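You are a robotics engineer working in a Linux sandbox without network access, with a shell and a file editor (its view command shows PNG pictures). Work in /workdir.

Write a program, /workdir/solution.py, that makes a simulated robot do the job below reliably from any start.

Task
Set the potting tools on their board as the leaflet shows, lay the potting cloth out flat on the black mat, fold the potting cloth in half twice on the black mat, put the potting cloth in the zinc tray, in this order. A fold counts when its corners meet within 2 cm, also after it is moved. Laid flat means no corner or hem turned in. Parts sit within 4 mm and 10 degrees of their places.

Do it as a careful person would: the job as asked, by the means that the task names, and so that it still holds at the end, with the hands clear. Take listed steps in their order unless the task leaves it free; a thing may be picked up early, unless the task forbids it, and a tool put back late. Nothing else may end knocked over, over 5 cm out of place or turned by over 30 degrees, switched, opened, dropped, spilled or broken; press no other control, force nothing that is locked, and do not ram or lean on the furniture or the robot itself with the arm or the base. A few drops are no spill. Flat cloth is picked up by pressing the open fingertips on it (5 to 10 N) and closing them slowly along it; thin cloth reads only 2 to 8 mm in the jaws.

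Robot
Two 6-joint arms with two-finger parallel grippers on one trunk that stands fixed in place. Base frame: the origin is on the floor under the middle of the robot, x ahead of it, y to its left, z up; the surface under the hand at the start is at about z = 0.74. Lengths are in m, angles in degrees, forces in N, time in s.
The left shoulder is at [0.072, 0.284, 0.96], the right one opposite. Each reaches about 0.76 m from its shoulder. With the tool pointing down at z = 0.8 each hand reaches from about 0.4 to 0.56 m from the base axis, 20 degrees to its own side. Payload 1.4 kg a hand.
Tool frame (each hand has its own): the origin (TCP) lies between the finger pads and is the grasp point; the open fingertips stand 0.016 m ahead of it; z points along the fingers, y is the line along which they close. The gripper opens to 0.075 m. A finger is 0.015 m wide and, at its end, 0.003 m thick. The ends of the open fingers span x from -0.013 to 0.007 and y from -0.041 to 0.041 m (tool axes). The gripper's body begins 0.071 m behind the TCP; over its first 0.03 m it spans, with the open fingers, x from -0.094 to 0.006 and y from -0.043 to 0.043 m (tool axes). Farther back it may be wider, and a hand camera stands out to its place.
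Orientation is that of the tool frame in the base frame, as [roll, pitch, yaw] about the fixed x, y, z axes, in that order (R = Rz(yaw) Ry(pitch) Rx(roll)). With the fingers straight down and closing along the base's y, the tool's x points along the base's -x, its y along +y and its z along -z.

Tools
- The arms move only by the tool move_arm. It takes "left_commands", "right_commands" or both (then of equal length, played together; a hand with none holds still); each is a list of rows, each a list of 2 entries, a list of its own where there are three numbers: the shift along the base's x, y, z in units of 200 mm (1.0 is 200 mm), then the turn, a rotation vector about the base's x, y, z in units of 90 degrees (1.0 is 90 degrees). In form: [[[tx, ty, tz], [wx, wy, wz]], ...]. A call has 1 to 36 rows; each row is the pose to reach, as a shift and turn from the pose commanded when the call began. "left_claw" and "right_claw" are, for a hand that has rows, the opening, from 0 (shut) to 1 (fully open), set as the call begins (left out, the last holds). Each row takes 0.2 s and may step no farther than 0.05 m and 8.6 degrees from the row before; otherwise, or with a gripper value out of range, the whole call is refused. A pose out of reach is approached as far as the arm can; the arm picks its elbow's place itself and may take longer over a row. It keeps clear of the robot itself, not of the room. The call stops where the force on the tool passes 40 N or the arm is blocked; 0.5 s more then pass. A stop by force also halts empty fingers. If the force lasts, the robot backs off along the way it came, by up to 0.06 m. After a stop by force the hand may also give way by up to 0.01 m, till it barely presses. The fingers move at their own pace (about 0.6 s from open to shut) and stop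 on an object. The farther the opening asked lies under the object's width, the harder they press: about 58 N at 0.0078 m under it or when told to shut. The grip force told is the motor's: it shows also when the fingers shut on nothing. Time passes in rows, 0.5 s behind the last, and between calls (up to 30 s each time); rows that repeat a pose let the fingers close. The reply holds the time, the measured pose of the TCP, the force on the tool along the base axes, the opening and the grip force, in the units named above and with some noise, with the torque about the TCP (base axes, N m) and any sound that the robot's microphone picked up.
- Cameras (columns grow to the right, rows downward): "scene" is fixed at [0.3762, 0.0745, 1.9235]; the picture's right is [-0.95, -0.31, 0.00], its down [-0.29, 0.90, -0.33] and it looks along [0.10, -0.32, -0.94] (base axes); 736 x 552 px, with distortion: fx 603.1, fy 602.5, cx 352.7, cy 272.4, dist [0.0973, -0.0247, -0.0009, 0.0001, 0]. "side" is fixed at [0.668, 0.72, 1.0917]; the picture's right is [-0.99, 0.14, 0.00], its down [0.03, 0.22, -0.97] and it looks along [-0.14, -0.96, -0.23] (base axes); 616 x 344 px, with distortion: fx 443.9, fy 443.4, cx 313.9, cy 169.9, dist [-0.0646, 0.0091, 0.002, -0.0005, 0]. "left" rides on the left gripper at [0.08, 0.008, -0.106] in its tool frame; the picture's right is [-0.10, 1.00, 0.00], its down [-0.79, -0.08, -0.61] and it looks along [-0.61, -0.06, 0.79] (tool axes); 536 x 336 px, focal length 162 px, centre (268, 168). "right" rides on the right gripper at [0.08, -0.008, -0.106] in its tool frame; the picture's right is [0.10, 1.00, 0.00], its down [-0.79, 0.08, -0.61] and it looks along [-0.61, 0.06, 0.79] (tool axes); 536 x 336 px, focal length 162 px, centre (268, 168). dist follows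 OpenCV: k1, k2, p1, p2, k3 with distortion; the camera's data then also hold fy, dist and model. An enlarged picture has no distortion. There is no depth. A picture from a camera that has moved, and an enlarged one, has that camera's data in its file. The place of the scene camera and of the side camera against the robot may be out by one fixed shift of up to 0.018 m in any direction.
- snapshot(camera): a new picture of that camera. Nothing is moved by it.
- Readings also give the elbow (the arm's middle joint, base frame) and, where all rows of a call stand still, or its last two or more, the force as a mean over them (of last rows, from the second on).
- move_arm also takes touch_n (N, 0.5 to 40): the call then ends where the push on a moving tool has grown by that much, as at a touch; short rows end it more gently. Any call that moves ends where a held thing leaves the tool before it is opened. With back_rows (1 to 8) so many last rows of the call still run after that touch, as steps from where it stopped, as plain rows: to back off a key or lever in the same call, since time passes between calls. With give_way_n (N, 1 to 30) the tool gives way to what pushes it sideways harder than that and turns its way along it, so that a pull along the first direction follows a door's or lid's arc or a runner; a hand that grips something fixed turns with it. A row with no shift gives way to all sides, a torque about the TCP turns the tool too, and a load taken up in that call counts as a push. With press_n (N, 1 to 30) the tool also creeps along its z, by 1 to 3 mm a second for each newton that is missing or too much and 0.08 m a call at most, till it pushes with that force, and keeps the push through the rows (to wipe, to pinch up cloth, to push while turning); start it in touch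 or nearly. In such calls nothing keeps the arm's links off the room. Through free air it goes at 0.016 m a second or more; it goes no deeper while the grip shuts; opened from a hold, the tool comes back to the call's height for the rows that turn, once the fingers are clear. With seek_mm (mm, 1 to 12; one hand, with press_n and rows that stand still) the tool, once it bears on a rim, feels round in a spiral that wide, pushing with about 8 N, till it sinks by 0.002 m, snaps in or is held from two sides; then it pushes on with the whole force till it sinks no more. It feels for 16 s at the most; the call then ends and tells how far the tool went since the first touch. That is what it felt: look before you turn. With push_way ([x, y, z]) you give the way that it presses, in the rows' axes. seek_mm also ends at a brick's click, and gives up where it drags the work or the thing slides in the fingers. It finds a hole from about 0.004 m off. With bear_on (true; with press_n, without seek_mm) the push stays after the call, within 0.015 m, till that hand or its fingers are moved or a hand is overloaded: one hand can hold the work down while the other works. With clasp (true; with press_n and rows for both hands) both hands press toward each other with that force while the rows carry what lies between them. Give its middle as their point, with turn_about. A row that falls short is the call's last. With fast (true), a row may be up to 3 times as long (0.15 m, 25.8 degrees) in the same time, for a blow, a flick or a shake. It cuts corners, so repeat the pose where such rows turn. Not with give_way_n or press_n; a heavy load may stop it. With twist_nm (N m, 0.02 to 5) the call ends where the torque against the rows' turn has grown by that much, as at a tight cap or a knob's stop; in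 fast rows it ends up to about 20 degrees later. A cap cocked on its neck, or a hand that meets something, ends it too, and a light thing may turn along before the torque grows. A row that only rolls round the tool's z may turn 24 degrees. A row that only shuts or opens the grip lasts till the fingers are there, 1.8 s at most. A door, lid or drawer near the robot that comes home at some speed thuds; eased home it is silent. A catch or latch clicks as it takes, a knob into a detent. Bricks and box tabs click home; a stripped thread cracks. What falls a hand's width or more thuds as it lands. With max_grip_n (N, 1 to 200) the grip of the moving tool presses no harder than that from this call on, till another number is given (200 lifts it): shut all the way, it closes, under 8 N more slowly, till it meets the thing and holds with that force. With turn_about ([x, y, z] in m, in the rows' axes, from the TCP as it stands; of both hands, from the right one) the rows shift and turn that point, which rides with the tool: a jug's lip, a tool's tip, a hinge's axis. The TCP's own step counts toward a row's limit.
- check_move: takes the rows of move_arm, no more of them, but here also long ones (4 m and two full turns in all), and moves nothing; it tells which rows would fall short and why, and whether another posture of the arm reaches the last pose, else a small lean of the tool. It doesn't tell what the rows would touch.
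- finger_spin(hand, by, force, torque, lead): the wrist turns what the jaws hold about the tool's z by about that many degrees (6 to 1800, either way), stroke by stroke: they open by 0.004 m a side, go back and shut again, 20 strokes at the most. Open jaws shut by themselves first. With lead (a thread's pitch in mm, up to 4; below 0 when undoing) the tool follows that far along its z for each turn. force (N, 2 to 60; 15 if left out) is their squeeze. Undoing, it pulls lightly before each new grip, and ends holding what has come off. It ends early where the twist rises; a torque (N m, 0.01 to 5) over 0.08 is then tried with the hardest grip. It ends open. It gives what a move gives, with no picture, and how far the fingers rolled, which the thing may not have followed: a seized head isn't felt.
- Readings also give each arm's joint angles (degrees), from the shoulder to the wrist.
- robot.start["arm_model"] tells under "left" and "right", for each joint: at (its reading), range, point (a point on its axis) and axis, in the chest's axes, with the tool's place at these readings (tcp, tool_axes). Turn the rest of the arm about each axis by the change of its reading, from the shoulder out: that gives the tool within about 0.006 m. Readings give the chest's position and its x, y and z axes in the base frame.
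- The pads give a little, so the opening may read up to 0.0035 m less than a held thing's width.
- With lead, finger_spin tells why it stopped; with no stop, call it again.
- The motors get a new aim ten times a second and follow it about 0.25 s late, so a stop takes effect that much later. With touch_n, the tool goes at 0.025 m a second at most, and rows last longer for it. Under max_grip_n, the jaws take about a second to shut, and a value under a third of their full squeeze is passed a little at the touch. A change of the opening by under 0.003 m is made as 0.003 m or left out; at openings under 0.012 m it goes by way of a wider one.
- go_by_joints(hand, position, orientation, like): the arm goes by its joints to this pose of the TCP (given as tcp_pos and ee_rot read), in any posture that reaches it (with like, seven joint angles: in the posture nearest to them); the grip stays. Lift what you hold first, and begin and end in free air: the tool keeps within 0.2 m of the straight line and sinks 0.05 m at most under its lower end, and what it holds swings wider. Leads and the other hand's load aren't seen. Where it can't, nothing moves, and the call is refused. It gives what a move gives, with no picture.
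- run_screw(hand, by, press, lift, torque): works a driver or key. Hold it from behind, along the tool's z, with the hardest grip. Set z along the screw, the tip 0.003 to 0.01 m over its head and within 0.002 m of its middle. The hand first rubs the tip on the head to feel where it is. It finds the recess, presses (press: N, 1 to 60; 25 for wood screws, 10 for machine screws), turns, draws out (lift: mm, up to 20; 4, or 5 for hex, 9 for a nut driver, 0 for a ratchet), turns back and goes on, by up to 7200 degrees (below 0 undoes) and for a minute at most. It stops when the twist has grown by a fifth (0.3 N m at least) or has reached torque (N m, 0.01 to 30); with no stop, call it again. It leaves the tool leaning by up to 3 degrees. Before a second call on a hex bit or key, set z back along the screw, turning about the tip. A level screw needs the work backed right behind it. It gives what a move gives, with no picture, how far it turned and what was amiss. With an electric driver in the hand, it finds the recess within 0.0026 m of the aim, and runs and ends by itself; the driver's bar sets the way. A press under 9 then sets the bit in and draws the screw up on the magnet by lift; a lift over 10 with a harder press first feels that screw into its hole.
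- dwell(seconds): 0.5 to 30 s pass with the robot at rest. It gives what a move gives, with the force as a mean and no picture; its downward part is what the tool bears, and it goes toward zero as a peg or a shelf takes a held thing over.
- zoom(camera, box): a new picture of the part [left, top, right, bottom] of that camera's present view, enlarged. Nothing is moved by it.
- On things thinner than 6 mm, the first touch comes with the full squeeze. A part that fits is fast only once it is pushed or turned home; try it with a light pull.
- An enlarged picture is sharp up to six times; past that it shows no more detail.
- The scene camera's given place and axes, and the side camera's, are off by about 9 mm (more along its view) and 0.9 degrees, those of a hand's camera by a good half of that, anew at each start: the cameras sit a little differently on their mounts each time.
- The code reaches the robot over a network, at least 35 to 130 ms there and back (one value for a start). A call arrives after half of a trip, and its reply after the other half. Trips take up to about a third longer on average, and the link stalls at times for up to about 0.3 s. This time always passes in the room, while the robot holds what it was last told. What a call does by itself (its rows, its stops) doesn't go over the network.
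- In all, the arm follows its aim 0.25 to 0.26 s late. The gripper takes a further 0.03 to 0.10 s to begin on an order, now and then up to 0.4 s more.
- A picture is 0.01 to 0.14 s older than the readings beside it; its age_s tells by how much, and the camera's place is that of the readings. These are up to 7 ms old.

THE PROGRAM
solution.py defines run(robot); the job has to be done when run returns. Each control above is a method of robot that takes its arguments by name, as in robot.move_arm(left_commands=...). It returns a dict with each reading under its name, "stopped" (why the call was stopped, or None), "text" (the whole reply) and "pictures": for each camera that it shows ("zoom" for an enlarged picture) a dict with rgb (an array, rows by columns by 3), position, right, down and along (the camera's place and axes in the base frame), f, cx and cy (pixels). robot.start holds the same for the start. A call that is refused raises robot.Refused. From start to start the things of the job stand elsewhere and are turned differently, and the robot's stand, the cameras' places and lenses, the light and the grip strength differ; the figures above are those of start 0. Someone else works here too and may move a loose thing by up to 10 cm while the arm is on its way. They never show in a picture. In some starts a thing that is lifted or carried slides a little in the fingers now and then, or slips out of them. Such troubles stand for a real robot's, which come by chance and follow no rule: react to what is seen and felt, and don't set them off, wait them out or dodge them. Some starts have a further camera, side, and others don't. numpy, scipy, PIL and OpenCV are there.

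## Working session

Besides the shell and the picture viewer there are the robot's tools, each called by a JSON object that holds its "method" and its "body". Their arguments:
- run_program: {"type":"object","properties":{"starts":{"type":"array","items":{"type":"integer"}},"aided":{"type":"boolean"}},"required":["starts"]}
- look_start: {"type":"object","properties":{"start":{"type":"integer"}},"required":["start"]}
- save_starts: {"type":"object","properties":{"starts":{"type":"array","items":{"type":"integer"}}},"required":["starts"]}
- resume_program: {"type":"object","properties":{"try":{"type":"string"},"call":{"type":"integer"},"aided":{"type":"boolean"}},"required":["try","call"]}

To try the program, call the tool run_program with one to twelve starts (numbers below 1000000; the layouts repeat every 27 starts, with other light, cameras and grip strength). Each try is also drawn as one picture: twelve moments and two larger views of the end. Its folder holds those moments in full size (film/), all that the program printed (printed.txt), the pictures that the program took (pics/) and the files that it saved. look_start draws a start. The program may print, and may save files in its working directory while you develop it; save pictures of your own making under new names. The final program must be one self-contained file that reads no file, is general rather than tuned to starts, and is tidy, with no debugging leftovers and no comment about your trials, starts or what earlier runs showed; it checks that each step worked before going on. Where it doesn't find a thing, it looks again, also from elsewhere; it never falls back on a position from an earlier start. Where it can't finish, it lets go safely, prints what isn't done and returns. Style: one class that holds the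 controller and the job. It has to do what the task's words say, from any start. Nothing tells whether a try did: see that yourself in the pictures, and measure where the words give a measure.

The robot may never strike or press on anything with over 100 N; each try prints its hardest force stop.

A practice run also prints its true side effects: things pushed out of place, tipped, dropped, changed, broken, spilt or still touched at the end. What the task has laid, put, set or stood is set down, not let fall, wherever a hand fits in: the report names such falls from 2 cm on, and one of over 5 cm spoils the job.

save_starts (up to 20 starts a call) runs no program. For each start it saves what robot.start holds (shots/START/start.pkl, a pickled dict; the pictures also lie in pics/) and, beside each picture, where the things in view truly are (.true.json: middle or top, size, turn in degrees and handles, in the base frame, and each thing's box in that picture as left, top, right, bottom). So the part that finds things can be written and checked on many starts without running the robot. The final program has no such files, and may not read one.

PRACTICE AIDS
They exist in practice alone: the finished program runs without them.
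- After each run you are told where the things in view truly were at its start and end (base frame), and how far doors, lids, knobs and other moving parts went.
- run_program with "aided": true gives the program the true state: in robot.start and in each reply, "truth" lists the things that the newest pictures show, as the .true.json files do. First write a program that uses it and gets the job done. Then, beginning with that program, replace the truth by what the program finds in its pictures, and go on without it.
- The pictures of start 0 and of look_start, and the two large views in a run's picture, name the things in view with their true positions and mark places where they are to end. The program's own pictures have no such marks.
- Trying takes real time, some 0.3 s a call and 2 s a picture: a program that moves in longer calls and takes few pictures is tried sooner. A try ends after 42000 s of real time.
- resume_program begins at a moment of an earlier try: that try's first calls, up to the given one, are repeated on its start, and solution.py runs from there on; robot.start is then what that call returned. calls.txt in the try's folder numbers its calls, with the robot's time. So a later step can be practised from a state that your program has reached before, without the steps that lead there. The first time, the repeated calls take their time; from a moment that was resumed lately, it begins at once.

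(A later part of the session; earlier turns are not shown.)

View /workdir/tmp/m.png

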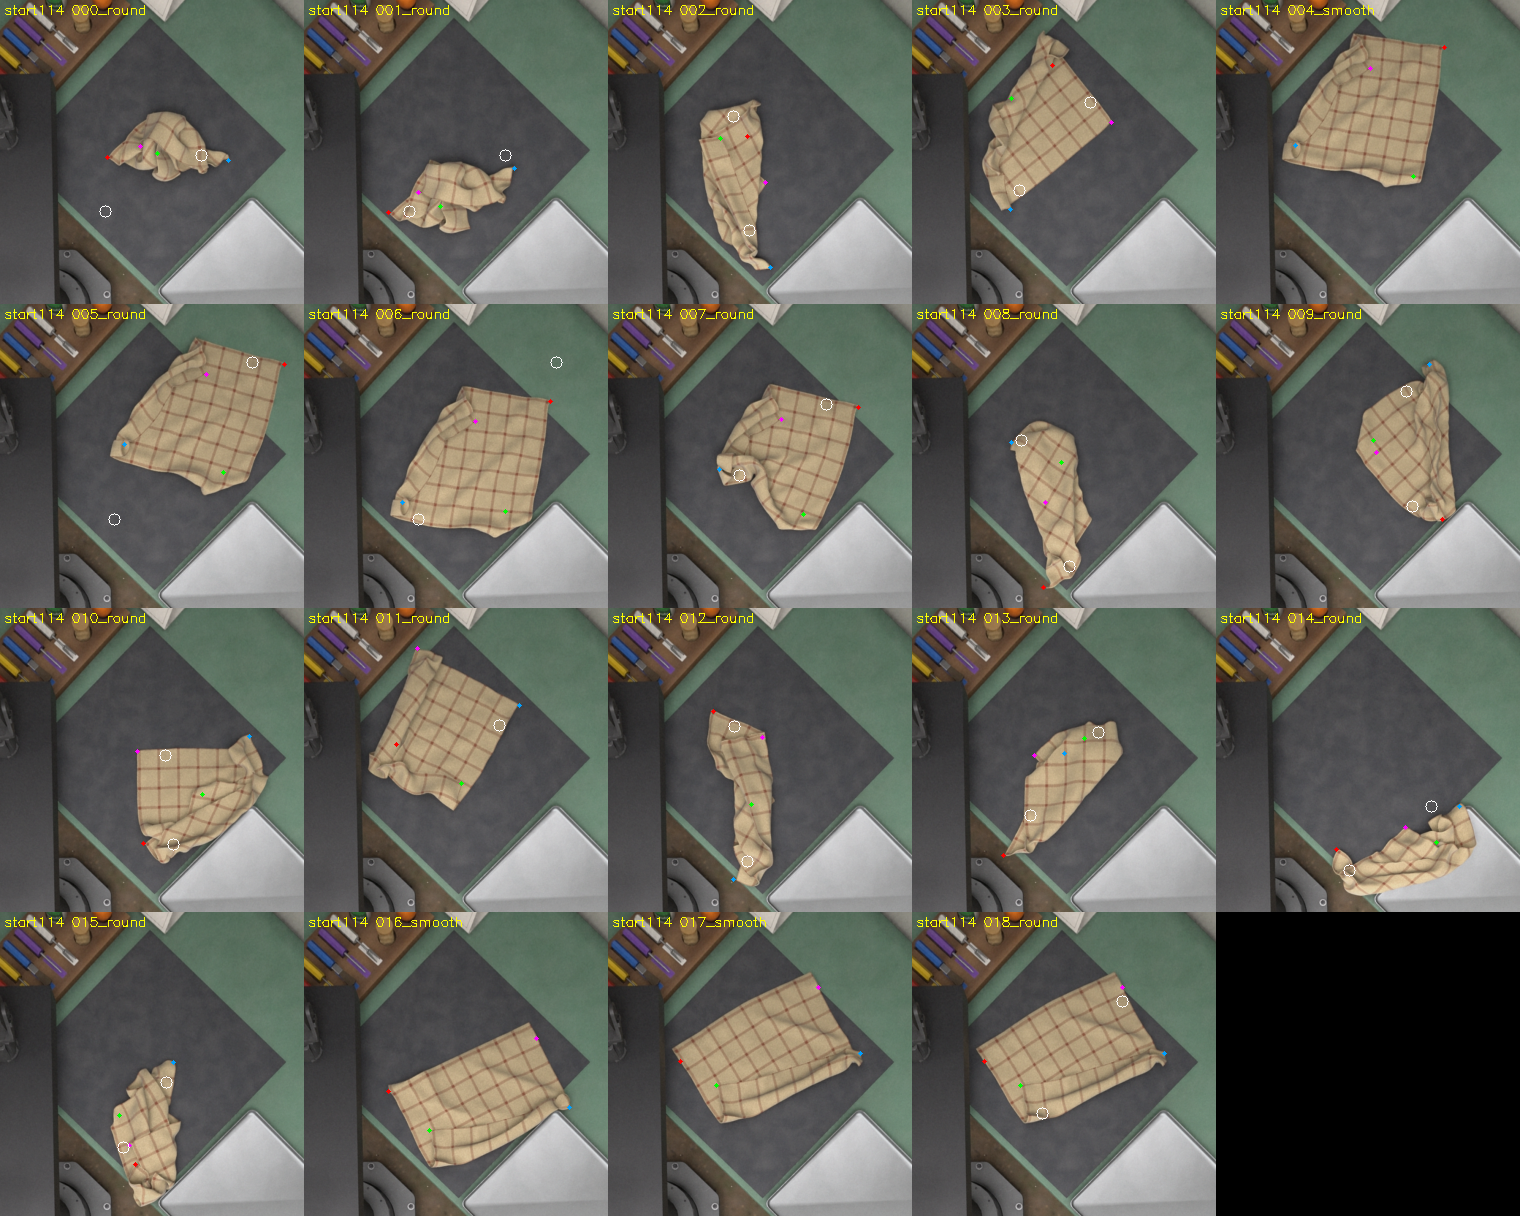

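```bash
cd /workdir && grep -n "spreads" src/*.py | head -3; cat > cl.sh <<'EOF'
#!/bin/bash
# short cloth log
tac $1/dev.txt | sed '/^=====/q' | tac | grep -v "board share\|corner dist\|^  File\|^    \|^real\|stay \|haul\|tray moved\|moved.*scene\|  flip\|  pair\|stretch\|pinch.* 0.002\|^ITEMS\|^=====\|^$" | sed 's/\[\[.*//; s/\[array.*//' | cut -c1-${2:-175}
EOF
chmod +x cl.sh; ./cl.sh runs/087_start58; python vv.py 6 256 $(ls runs/087_start58/v_*{round,smooth,strip,fold1}.pkl | sort | sed -n '3,100p' | head -36)
```

```text
src/g_arms.py:18:        self.ground, self.heap, self.homes, self.spreads = None, [], {}, iter(range(45))
src/p_cloth.py:495:        for _ in self.spreads:
   drag tray right [ 22. -97.  -0.] cost 0.8
   rim 0.0027 [2.  4.  3.4]
CHECKPOINT items call 708 clock 1027.2
ROUND 000_round share 0.19 {'left': '0.4', 'right': '0.0'} open 0.20 tshort [314, 264, 226, 159] z [9, 1, 1, 31] t 1027 n 710
   stroke left [-127.  -84.    0.] 0 
   fetched 001_round
   [stop] 735 stopped in row 3 (left hand): the held thing left the tool; the comman
   pinch left lean 28 0.0 
   moved left left [13. -1.] hem 0.6 worth 0.9 cost 0.7
   lay way -179 cost 0.13 7.9 drag 0.07 len 0.33 
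ROUND 002_round share 0.59 {'left': '1.0', 'right': '1.0'} open 0.67 tshort [114, 25, 49, 180] z [1, 1, 11, 1] t 1141 n 778
   pinch left lean 0 0.0016 
   moved right right [-28.   3.] hem 1.0 worth 0.9 cost 1.1
   lay way 1 cost 0.27 9.5 drag 0.07 len 0.32 
SMOOTH 003_smooth share 0.775 flaw 98 astray 65 [35, 12, 4, 20] [20, 3, 6, 21] [98, -8, 44, 22] [36, 73] open 0.77 tshort [83, 16, 172, 55] z [1, 2, 1, 1] t 1213
   stroke left [-93. -41.   0.] 0 
SMOOTH 004_smooth share 0.862 flaw 56 astray 108 [48, 16, 3, 0] [29, 13, 5, 22] [15, 7, 56, 12] [-2, 68] open 0.89 tshort [87, 25, 94, 77] z [1, 1, -1, 1] t 1240
   stroke left [99. 39.  0.] 0 
SMOOTH 005_smooth share 0.940 flaw 40 astray 56 [4, 40, 3, 28] [19, 34, 3, 1] [19, -2, 2, 12] [4, 18] open 0.94 tshort [42, 19, 73, 45] z [1, 1, 10, 1] t 1265
   stroke right [-66.  -6.   0.] 0 
SMOOTH 006_smooth share 0.958 flaw 27 astray 59 [3, 4, 3, 27] [0, 0, 4, 3] [24, 13, 10, 9] [5, 35] open 0.96 tshort [52, 23, 44, 36] z [1, 1, 8, 1] t 1291
   stroke left [71. -2.  0.] 0 
SMOOTH 007_smooth share 0.976 flaw 35 astray 71 [3, 35, 3, 16] [7, 17, 3, 0] [9, -3, 6, 12] [7, 10] open 0.97 tshort [30, 21, 62, 29] z [1, 1, 11, 1] t 1317
   stroke right [-43.   0.   0.] 0 
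SMOOTH 008_smooth share 0.973 flaw 25 astray 70 [1, 25, 3, 21] [4, 5, 3, 0] [4, 3, 14, 6] [2, 18] open 0.97 tshort [40, 26, 37, 26] z [1, -1, 2, 1] t 1337
   stroke left [-3. 75.  0.] 0 
SMOOTH 009_smooth share 0.975 flaw 24 astray 52 [2, 2, 3, 19] [0, 0, 0, 0] [22, 2, 7, 14] [-1, 34] open 0.97 tshort [33, 9, 37, 35] z [1, 1, 4, 1] t 1360
   stroke right [-39.  -2.   0.] 0 
SMOOTH 010_smooth share 0.978 flaw 21 astray 37 [3, 4, 3, 21] [2, 2, 1, 0] [1, 4, 13, 7] [-1, 20] open 0.97 tshort [39, 8, 4, 29] z [1, 1, 3, 1] t 1380
   stroke left [ 1. 30.  0.] 0 
SMOOTH 011_smooth share 0.985 flaw 19 astray 38 [3, 3, 3, 19] [1, 2, 0, 2] [5, -1, 4, 11] [-4, 17] open 0.98 tshort [28, 2, 8, 36] z [1, 1, 3, 1] t 1404
   stroke right [-33.   0.   0.] 0 
SMOOTH 012_smooth share 0.978 flaw 21 astray 28 [3, 4, 3, 21] [1, 2, 0, 1] [1, 4, 12, 8] [-4, 21] open 0.97 tshort [36, 8, 4, 33] z [1, 1, 5, 1] t 1425
   stroke left [ 6. 21.  0.] 0 
SMOOTH 013_smooth share 0.982 flaw 18 astray 25 [3, 3, 3, 18] [0, 2, 0, 2] [4, -1, 6, 14] [-3, 20] open 0.98 tshort [29, 3, 8, 36] z [1, 1, 6, 1] t 1448
   stroke right [-20.  -8.   0.] 0 
SMOOTH 014_smooth share 0.982 flaw 20 astray 28 [3, 3, 3, 20] [1, 2, 0, 0] [0, 5, 12, 5] [-4, 20] open 0.97 tshort [35, 8, 3, 31] z [1, 1, 6, 1] t 1470
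   stroke left [-1. 23.  0.] 0 
SMOOTH 015_smooth share 0.982 flaw 20 astray 21 [2, 3, 4, 20] [0, 1, 0, 1] [5, -2, 6, 14] [-4, 20] open 0.96 tshort [31, 2, 7, 37] z [1, 1, 6, 1] t 1493
   stroke right [-18. -12.   0.] 0 
SMOOTH 016_smooth share 0.986 flaw 19 astray 17 [2, 4, 3, 19] [2, 2, 1, 0] [-1, 5, 11, 2] [-4, 17] open 0.98 tshort [36, 10, 3, 25] z [1, 1, 3, 1] t 1514
ROUND 017_round share 0.99 {'left': '1.0', 'right': '1.0'} open 0.98 tshort [36, 10, 3, 25] z [1, 1, 3, 1] t 1514 n 987
   OVERTURN
   lay way 1 cost 0.28 8.4 drag 0.07 len 0.32 
ROUND 018_round share 0.81 {'left': '1.0', 'right': '1.0'} open 0.80 tshort [137, 3, 134, 32] z [1, 8, 4, 2] t 1583 n 1024
   lay way -179 cost 0.10 13.2 drag 0.07 len 0.32 
SMOOTH 019_smooth share 0.817 flaw 78 astray 120 [14, 2, 13, 0] [3, 1, 2, 5] [78, -3, 58, 8] [54, 41] open 0.83 tshort [61, 32, 66, 10] z [-1, -1, 1, 14] t 1649
   stroke left [128.  28.   0.] 0 
SMOOTH 020_smooth share 0.990 flaw 14 astray 31 [3, 3, 14, 2] [3, 1, 1, 0] [9, -5, 2, 11] [9, 3] open 1.00 tshort [21, 15, 10, 11] z [1, 14, 1, 14] t 1675
   stroke right [-51. -28.   0.] 0 
SMOOTH 021_smooth share 1.004 flaw 13 astray 51 [3, 2, 13, 2] [4, 0, 2, 0] [6, -4, 6, -3] [-2, 5] open 1.00 tshort [23, 1, 3, 10] z [1, 11, 0, 14] t 1697
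   iron left 2 2.4
SMOOTH 022_smooth share 1.006 flaw 6 astray 51 [4, 2, 3, 2] [4, 0, 2, 0] [6, -3, 6, -2] [-1, 5] open 1.00 tshort [12, 1, 4, 3] z [1, 11, 0, 12] t 1723
   stroke left [11. 49.  0.] 0 
SMOOTH 023_smooth share 1.005 flaw 11 astray 22 [3, 2, 3, 2] [2, 0, 2, 0] [0, -6, 11, -1] [-3, 6] open 0.98 tshort [19, 4, 2, 1] z [1, 11, 1, 12] t 1746
   stroke left [-30.   4.   0.] 0 
SMOOTH 024_smooth share 1.010 flaw 4 astray 12 [4, 3, 4, 2] [3, 0, 1, 1] [4, -4, -1, -3] [0, -3] open 1.00 tshort [7, 3, 6, 3] z [1, 11, 1, 12] t 1764
CHECKPOINT flat call 1125 clock 1765.9
   rises [16.  4.  5. -0.] [11, 1, 12, 1] [0.36 0.73 0.72 0.34]
   fold: grip 92 mid [0.454 0.093] way -177 [0.2 0.5 7.6] tilt [29, 22, 23] [29, 21, 21] open None {}
   shift left [-2.4  2.9] 0.96 known 0.65
   shift right [-17.1   5.9] 0.99 known 0.69
   hems moved [-20. -17.  21.  22.] [0.0027, 0.0023]
   laid {'03': [1, -4, 13], '12': [5, -1, 2]}
FOLD 031_fold1 share 0.515 {'03': [1, -4, 13], '12': [5, -1, 1]} top 0.756 t 1810 n 1154
CHECKPOINT fold1 call 1157 clock 1812.1
STRIP 032_strip share 0.519 flaw 2 [381, 190, 382, 191] [2, 1, 1, 1] 0 facing -177 here 72.6/70.7 best 2.7/1.7 swing 90 by [0.083 0.004] {'03': [1, -4, 13], '12': [5, -1, 1]}
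   stroke right [127.  27.   0.] 27 
STRIP 033_strip share 0.517 flaw 2 [381, 190, 382, 191] [2, 1, 1, 1] 3 facing -150 here 73.3/71.4 best 2.4/1.6 swing 50 by [0.023 0.022] {'03': [3, -3, 13], '12': [6, 1, 2]}
   stroke left [-39. -32.   0.] 11 
STRIP 034_strip share 0.519 flaw 2 [377, 192, 383, 192] [2, 1, 1, 1] 3 facing -141 here 72.4/70.6 best 2.4/1.8 swing 50 by [ 0.03  -0.055] {'03': [1, -3, 13], '12': [5, 3, 2]}
   stroke left [-17. -19.   0.] 6 
STRIP 035_strip share 0.516 flaw 2 [376, 193, 383, 191] [2, 1, 1, 3] 1 facing -137 here 72.2/70.2 best 2.3/1.7 swing 50 by [ 0.039 -0.009] {'03': [0, -3, 13], '12': [4, 3, 2]}
   stroke right [ 17. -18.   0.] 2 
STRIP 036_strip share 0.520 flaw 2 [379, 192, 383, 192] [1, 1, 1, 1] 2 facing -134 here 72.5/70.4 best 2.3/1.6 swing 50 by [0.024 0.013] {'03': [1, -3, 13], '12': [4, 2, 2]}
   stroke left [-18.  17.   0.] 2 
STRIP 037_strip share 0.519 flaw 1 [379, 193, 384, 191] [1, 1, 1, 4] 1 facing -132 here 71.9/70.1 best 2.4/1.8 swing 40 by [ 0.033 -0.047] {'03': [1, -3, 13], '12': [3, 2, 2]}
   stroke right [ 37. -34.   0.] 4 
STRIP 038_strip share 0.517 flaw 5 [377, 191, 384, 192] [1, 4, 1, 1] 7 facing -128 here 70.6/68.3 best 2.4/2.0 swing 40 by [ 0.003 -0.009] {'03': [2, -3, 13], '12': [3, 1, 2]}
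   stroke left [-24. -44.   0.] 11 
STRIP 039_strip share 0.513 flaw 4 [372, 191, 384, 192] [2, 3, 2, 1] 4 facing -119 here 70.5/68.2 best 2.3/1.9 swing 29 by [0.02  0.002] {'03': [2, -4, 13], '12': [3, 2, 2]}
   stroke left [ -8. -24.   0.] 6 
STRIP 040_strip share 0.510 flaw 4 [372, 191, 384, 191] [1, 3, 2, 9] 3 facing -114 here 33.7/31.1 best 2.2/1.6 swing 20 by [ 0.027 -0.005] {'03': [2, -4, 13], '12': [2, 2, 2]}
   stroke left [ -6. -24.   0.] 6 
STRIP 041_strip share 0.507 flaw 9 [367, 191, 385, 191] [2, 2, 2, 11] 1 facing -110 here 4.9/2.0 best 2.3/1.9 swing 20 by [0.031 0.016] {'03': [3, -3, 13], '12': [2, 3, 2]}
   stroke right [ -9. -49.   0.] 11 
STRIP 042_strip share 0.498 flaw 27 [349, 189, 390, 194] [2, 3, 2, 6] 27 facing -100 here 4.9/1.4 best 2.4/1.6 swing 0 by [0.053 0.106] {'03': [3, -3, 13], '12': [2, 3, 2]}
   stroke left [ 9. 23.  0.] -6 
STRIP 043_strip share 0.498 flaw 30 [346, 190, 391, 196] [1, 3, 1, 8] 36 facing -104 here 5.0/1.5 best 2.2/1.8 swing 10 by [0.041 0.028] {'03': [3, -4, 13], '12': [2, 3, 2]}
   stroke right [ -2. -25.   0.] 6 
STRIP 044_strip share 0.492 flaw 34 [342, 189, 384, 195] [2, 3, 1, 1] 26 facing -99 here 5.3/1.4 best 2.3/1.9 swing 10 by [0.042 0.038] {'03': [3, -3, 13], '12': [1, 3, 2]}
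   stroke right [  0. -25.   0.] 6 
STRIP 045_strip share 0.481 flaw 31 [345, 190, 369, 190] [2, 3, 1, 1] 12 facing -95 here 5.9/1.7 best 2.2/1.6 swing 0 by [0.043 0.035] {'03': [1, -3, 13], '12': [1, 3, 2]}
   stroke left [13. 48.  0.] 10 
ROUND 046_round share 0.52 {'left': '1.0', 'right': '1.0'} open 0.52 tshort [362, -1, 372, 1] z [1, 1, 3, 14] t 2158 n 1339
   stroke left [-103.   39.    0.] 0 
   fetched 047_round
   pinch right lean 0 0.0113 
   pinch right lean 0 0.0035 
   lay way -179 cost 0.19 13.9 drag 0.07 len 0.34 
ROUND 048_round share 0.41 {'left': '1.0', 'right': '0.9'} open 0.45 tshort [256, 142, 48, 104] z [1, 8, 1, -64] t 2266 n 1401
   lay way -179 cost 0.30 14.4 drag 0.035 len 0.35 
ROUND 049_round share 0.63 {'left': '1.0', 'right': '1.0'} open 0.70 tshort [207, 6, 108, 102] z [-1, 8, 3, 1] t 2324 n 1433
   lay way 1 cost 0.28 8.5 drag 0.07 len 0.32 
SMOOTH 050_smooth share 0.875 flaw 48 astray 31 [4, 3, 3, 5] [0, 8, 3, 2] [37, 7, 48, 6] [42, 26] open 0.87 tshort [41, 11, 56, 12] z [1, 2, 1, 10] t 2392
   stroke left [-67.  -2.   0.] 0 
SMOOTH 051_smooth share 0.982 flaw 7 astray 42 [3, 3, 4, 0] [4, 3, 4, 0] [4, 6, 3, 3] [9, 2] open 0.99 tshort [8, 10, 10, 6] z [3, 7, 1, 10] t 2412
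   stroke left [43. 35.  0.] 0 
CRASH  = self.fold_once()
TimeoutError
UNDONE None
END ['[ 2.8  2.3 -0.8] 1 tilt 0', '[ 1.3 -0.8 -0.8] 2 tilt 0', '[1.8 1.2 0.2] 4 tilt 0', '[ 0.4 -0.9 -0.3] 1 tilt 0', '[1.8 1.3 0.2] 0 tilt 0', '[2.1 1.3 0.2] 0 tilt 0', '[0.8
```

View /workdir/tmp/m.png

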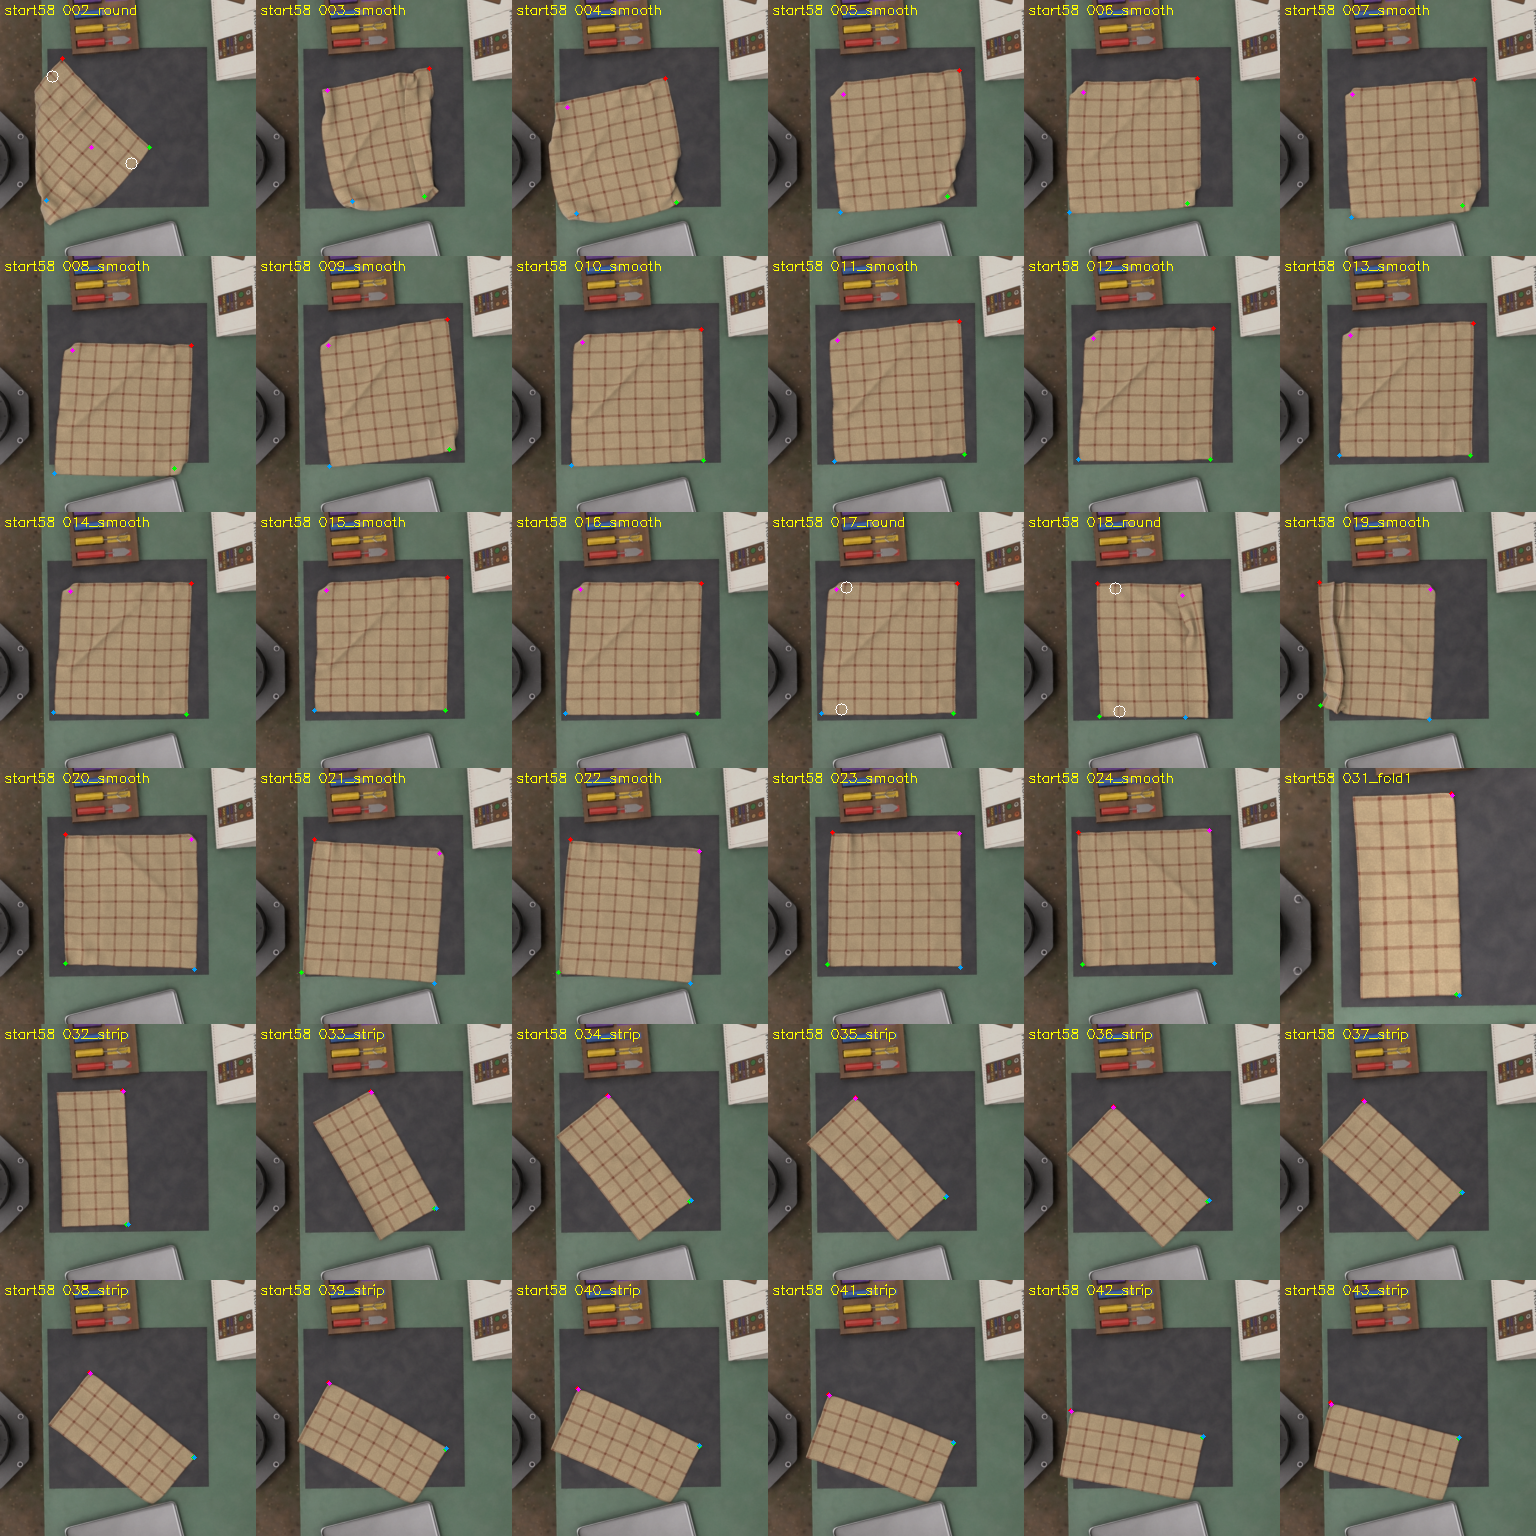

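```bash
cd /workdir; for d in runs/0[5-8]*_start*; do n=$(grep -c "^STRIP" $d/dev.txt 2>/dev/null); [ "${n:-0}" -gt 0 ] && echo -n "${d:5}:$n "; done; echo; ./cl.sh runs/087_start94 | grep -v "^   stroke\|^   lay"; python vv.py 6 256 $(ls runs/087_start94/v_*{round,smooth}.pkl | sort | head -24)
```

```text
051_start21:2 052_start21:2 053_start21:2 054_start21:2 059_start17:10 059_start24:3 078_start57:3 083_start17:5 085_start63:4 085_start66:3 085_start79:4 086_start68:4 087_start100:4 087_start58:14 087_start98:4 
   drag tray right [-33. -94.  -0.] cost 0.7
   rim 0.003 [ 0.4 -0.4  0.5]
CHECKPOINT items call 625 clock 904.2
ROUND 000_round share 0.20 {'right': '0.7', 'left': '0.1'} open 0.22 tshort [315, 242, 234, 153] z [5, 1, 1, 27] t 904 n 627
   pinch right lean 0 0.0118 
   moved right right [-1.  3.] hem 0.0 worth 0.5 cost 0.1
   pinch right lean 0 0.0037 
   [short] 654 oached as far as the arm can: row 21 (row 21: the arm would meet the other arm; short by 0.033 m and 3.0 degrees) right_tcp_pos: [0.4509, -0.0481, 0.7882] right
ROUND 001_round share 0.27 {'left': '1.0', 'right': '0.8'} open 0.28 tshort [192, 245, 168, 229] z [1, 1, 1, 35] t 970 n 666
   pinch right lean 20 0.0 
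ROUND 002_round share 0.42 {'right': '1.0', 'left': '0.9'} open 0.43 tshort [192, 56, 213, 126] z [1, 1, 8, 1] t 1052 n 714
   fetched 003_round
   pinch right lean 0 0.0044 
   pinch left lean 12 0.003 
ROUND 004_round share 0.46 {'left': '1.0', 'right': '1.0'} open 0.48 tshort [51, 43, 232, 38] z [-8, 1, 1, 1] t 1142 n 762
   pinch left lean 0 0.0115 
   moved left left [-11.  -6.] hem 0.0 worth 0.5 cost 0.1
   pinch left lean 0 0.003 
   [short] 790 oached as far as the arm can: row 18 (row 18: the arm would meet the other arm; short by 0.008 m and 1.0 degrees) right joints allow a turn about the tool's z o
   [short] 792 proached as far as the arm can: row 1 (row 1: the arm would meet the other arm; short by 0.028 m and 1.0 degrees) right joints allow a turn about the tool's z o
   moved right right [-0.  4.] hem 1.0 worth 1.0 cost 1.5
   [short] 799 proached as far as the arm can: row 1 (row 1: the arm would meet the other arm; short by 0.022 m and 3.0 degrees) right joints allow a turn about the tool's z o
   [short] 801 proached as far as the arm can: row 1 (row 1: the arm would meet the other arm; short by 0.021 m and 2.0 degrees) right joints allow a turn about the tool's z o
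   moved right right [5. 4.] hem 1.0 worth 1.1 cost 2.0
   [short] 808 proached as far as the arm can: row 1 (row 1: the arm would meet the other arm; short by 0.027 m and 2.0 degrees) right joints allow a turn about the tool's z o
ROUND 005_round share 0.43 {'left': '1.0', 'right': '0.9'} open 0.44 tshort [183, 236, 248, 128] z [19, 1, 24, 2] t 1224 n 821
   [short] 853 r as the arm can: row 1 (row 1: the arm can't take that pose from this posture; short by 0.0 m and 3.0 degrees) left joints allow a turn about the tool's z of: 
ROUND 006_round share 0.57 {'right': '1.0', 'left': '1.0'} open 0.57 tshort [126, 146, 248, 74] z [1, 5, 41, 2] t 1291 n 858
   [stop] 870 stopped in row 3 (right hand): the held thing left the tool; the comma
   pinch right lean 0 0.0 
   moved right right [ 3. 21.] hem 1.0 worth 1.0 cost 0.0
   pinch right lean 0 0.0019 
ROUND 007_round share 0.65 {'left': '1.0', 'right': '1.0'} open 0.66 tshort [281, 183, 113, 78] z [1, 7, 1, 1] t 1371 n 910
   [short] 936 proached as far as the arm can: row 9 (row 9: the arm would meet the other arm; short by 0.014 m and 2.0 degrees) right_tcp_pos: [0.5414, -0.0976, 0.9452] right
ROUND 008_round share 0.57 {'left': '1.0', 'right': '1.0'} open 0.58 tshort [15, 213, 64, 137] z [-1, 8, 1, 3] t 1443 n 953
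SMOOTH 009_smooth share 0.899 flaw 35 astray 86 [4, 17, 1, 24] [5, 11, 0, 8] [31, 8, 35, 3] [26, 28] open 0.90 tshort [29, 55, 29, 19] z [4, 22, 13, -1] t 1503
SMOOTH 010_smooth share 0.975 flaw 25 astray 40 [4, 3, 3, 25] [3, 6, 1, 9] [9, 13, -1, 0] [4, 10] open 0.98 tshort [17, 25, 24, 8] z [5, 22, 13, 1] t 1526
SMOOTH 011_smooth share 0.984 flaw 22 astray 48 [4, 2, 1, 22] [3, 5, 0, 5] [6, 2, 6, 3] [7, 5] open 1.00 tshort [2, 27, 27, 5] z [5, 22, 13, 1] t 1550
   iron left 3 0.0
SMOOTH 012_smooth share 0.986 flaw 14 astray 48 [5, 2, 1, 14] [3, 6, 0, 3] [6, 2, 6, 2] [6, 5] open 1.00 tshort [2, 21, 17, 5] z [5, 20, 13, 1] t 1568
   iron left 3 0.0
SMOOTH 013_smooth share 0.987 flaw 14 astray 48 [4, 2, 2, 14] [2, 6, 0, 3] [6, 2, 5, 2] [6, 5] open 1.00 tshort [2, 21, 17, 5] z [5, 20, 13, 1] t 1587
ROUND 014_round share 0.99 {'left': '1.0', 'right': '1.0'} open 1.00 tshort [2, 21, 17, 5] z [5, 20, 13, 1] t 1587 n 1036
   OVERTURN
   pinch left lean 0 0.0126 
   moved left left [ 8. -2.] hem 0.4 worth 0.8 cost 0.3
ROUND 015_round share 0.71 {'left': '1.0', 'right': '1.0'} open 0.70 tshort [20, 172, 47, 199] z [1, 13, 24, 1] t 1665 n 1085
SMOOTH 016_smooth share 0.838 flaw 81 astray 97 [13, 2, 17, 1] [6, 1, 3, 12] [81, 1, 49, 0] [59, 30] open 0.85 tshort [49, 68, 19, 55] z [1, 1, 1, -1] t 1730
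SMOOTH 017_smooth share 0.980 flaw 26 astray 38 [4, 3, 20, 2] [0, 1, 1, 12] [4, -3, -1, 26] [12, 7] open 0.98 tshort [29, 23, 18, 5] z [1, 1, 1, 1] t 1757
SMOOTH 018_smooth share 1.001 flaw 19 astray 52 [2, 1, 19, 2] [2, 0, 2, 2] [3, 1, 7, -2] [-2, 9] open 1.00 tshort [-1, 27, 21, 1] z [1, 1, -1, 1] t 1780
   iron left 2 0.5
SMOOTH 019_smooth share 1.001 flaw 19 astray 52 [2, 1, 19, 2] [1, 0, 2, 1] [3, 2, 7, -1] [-1, 9] open 1.00 tshort [-1, 27, 21, 1] z [1, 1, -1, 1] t 1806
   iron left 2 0.5
SMOOTH 020_smooth share 1.000 flaw 19 astray 52 [3, 1, 19, 2] [2, 0, 1, 1] [3, 2, 6, -1] [-1, 9] open 1.00 tshort [-1, 28, 22, 1] z [1, 1, -1, 1] t 1832
ROUND 021_round share 1.00 {'left': '1.0', 'right': '1.0'} open 1.00 tshort [-1, 28, 22, 1] z [1, 1, -1, 1] t 1832 n 1183
   OVERTURN
ROUND 022_round share 0.79 {'left': '1.0', 'right': '1.0'} open 0.77 tshort [7, 134, 18, 131] z [3, 15, 11, 3] t 1895 n 1218
CRASH INCH_FORCE, within):
TimeoutError
UNDONE None
END ['[-1.7  1.2 -0.8] -1 tilt 0', '[ 1.7  1.2 -0.8] -5 tilt 0', '[-1.2  1.2 -0.8] -5 tilt 0', '[ 0.1  1.9 -0.3] -2 tilt 0', '[ 0.1  0.2 -0.8] 0 tilt 0', '[ 0.8 -2.1 -0.8] 1 t
```

View /workdir/tmp/m.png

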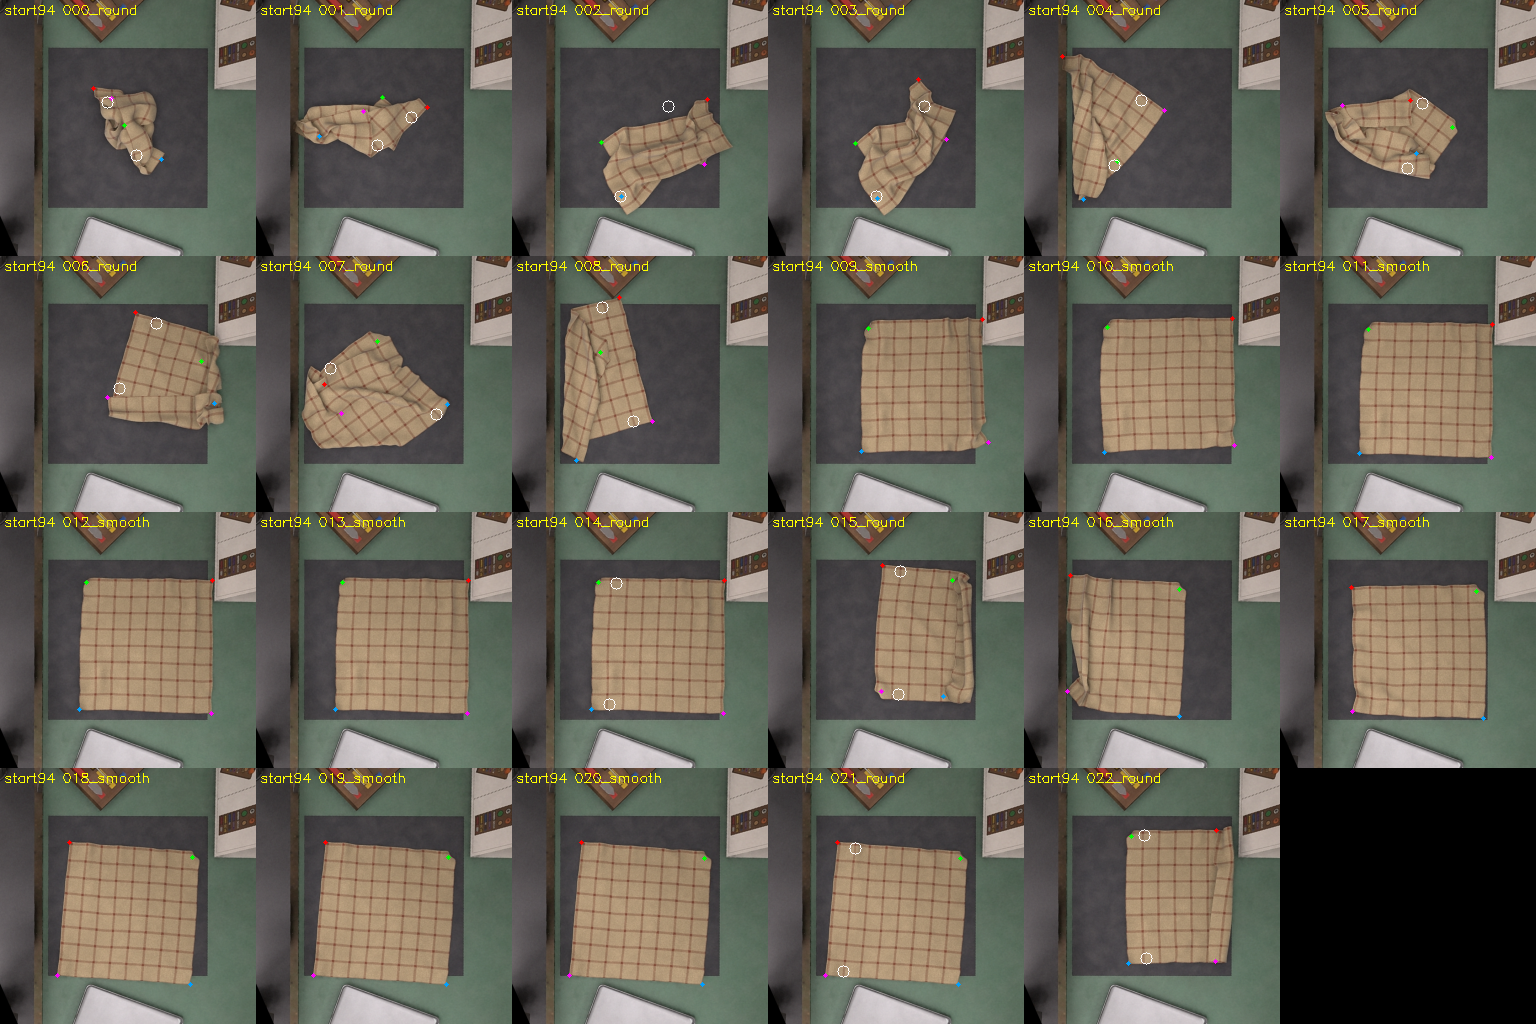

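```bash
cd /workdir; cat runs/0[78]*/dev.txt | grep "^   pinch" | awk '{g=$5; l=$4; k=(g<0.001)?"none":(g<0.003)?"one":(g<0.009)?"two+":"thick"; c[k" "(l<6?"lean0-4":l<18?"lean8-16":"lean20+")]++} END{for(k in c) print k,c[k]}' | sort; cat runs/0[5-8]*/dev.txt | grep "^   pinch" | awk '$5>0.006{printf "%s ",$5}'; echo; grep -n -B1 "pinch" runs/087_start94/dev.txt | grep -v "^--" | sed 's/\[\[.*//' | cut -d' ' -f2- | paste - - | cut -c1-110; sed -n 636,645p runs/087_start94/calls.txt | cut -c1-300
```

```text
none lean0-4 11
none lean20+ 6
none lean8-16 7
one lean0-4 154
one lean20+ 46
one lean8-16 56
thick lean0-4 8
thick lean20+ 1
thick lean8-16 1
two+ lean0-4 14
two+ lean20+ 20
two+ lean8-16 7
0.0062 0.0119 0.0119 0.0116 0.0114 0.0115 0.0118 0.0083 0.0115 0.0126 0.0127 0.0112 0.0115 0.0114 0.0113 0.0117 0.0118 0.0115 0.0126 0.0062 
  corner dist [221, 89, 71, 173]	  pinch right lean 0 0.0118 
  corner dist [218, 85, 68, 149]	  pinch right lean 0 0.0037 
  corner dist [54, 99, 263, 135]	  pinch left lean 16 0.0026 
  corner dist [119, 132, 174, 100]	  pinch right lean 20 0.0 
  corner dist [131, 138, 165, 104]	  pinch right lean 28 0.0026 
  corner dist [351, 161, 6, 257]	  pinch right lean 0 0.0044 
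  corner dist [68, 244, 277, 119]	  pinch left lean 12 0.003 
  corner dist [258, 184, 323, 68]	  pinch left lean 0 0.0115 
  corner dist [250, 167, 306, 69]	  pinch left lean 0 0.003 
  corner dist [34, 107, 141, 225]	  pinch left lean 8 0.0022 
  corner dist [202, 199, 75, 263]	  pinch right lean 24 0.0022 
  [stop] 870 stopped in row 3 (right hand): the held thing left the tool; the comma	  pinch right lean 0 0.0 
  corner dist [195, 230, 262, 42]	  pinch right lean 0 0.0019 
  corner dist [75, 162, 273, 166]	  pinch left lean 20 0.0022 
  corner dist [49, 151, 342, 130]	  pinch left lean 4 0.0026 
  corner dist [325, 280, 44, 265]	  pinch right lean 12 0.0026 
  corner dist [59, 125, 435, 351]	  pinch left lean 8 0.0026 
  corner dist [333, 214, 193, 53]	  pinch right lean 0 0.0022 
  corner dist [301, 54, 362, 471]	  pinch left lean 0 0.0126 
  corner dist [275, 64, 350, 443]	  pinch left lean 0 0.0022 
  corner dist [462, 323, 64, 310]	  pinch right lean 0 0.0022 
  corner dist [55, 149, 371, 341]	  pinch left lean 0 0.0026 
  corner dist [343, 347, 121, 57]	  pinch right lean 0 0.0022 
  corner dist [57, 293, 477, 368]	  pinch left lean 0 0.0026 
  corner dist [340, 449, 319, 58]	  pinch right lean 4 0.0026 
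636 919.2 s go_by_joints
637 920.4 s move_arm
638 921.4 s move_arm
639 922.6 s move_arm
640 922.7 s zoom
641 923.7 s move_arm
642 923.8 s zoom
643 924.8 s move_arm
644 926.4 s move_arm
645 927.6 s move_arm
```

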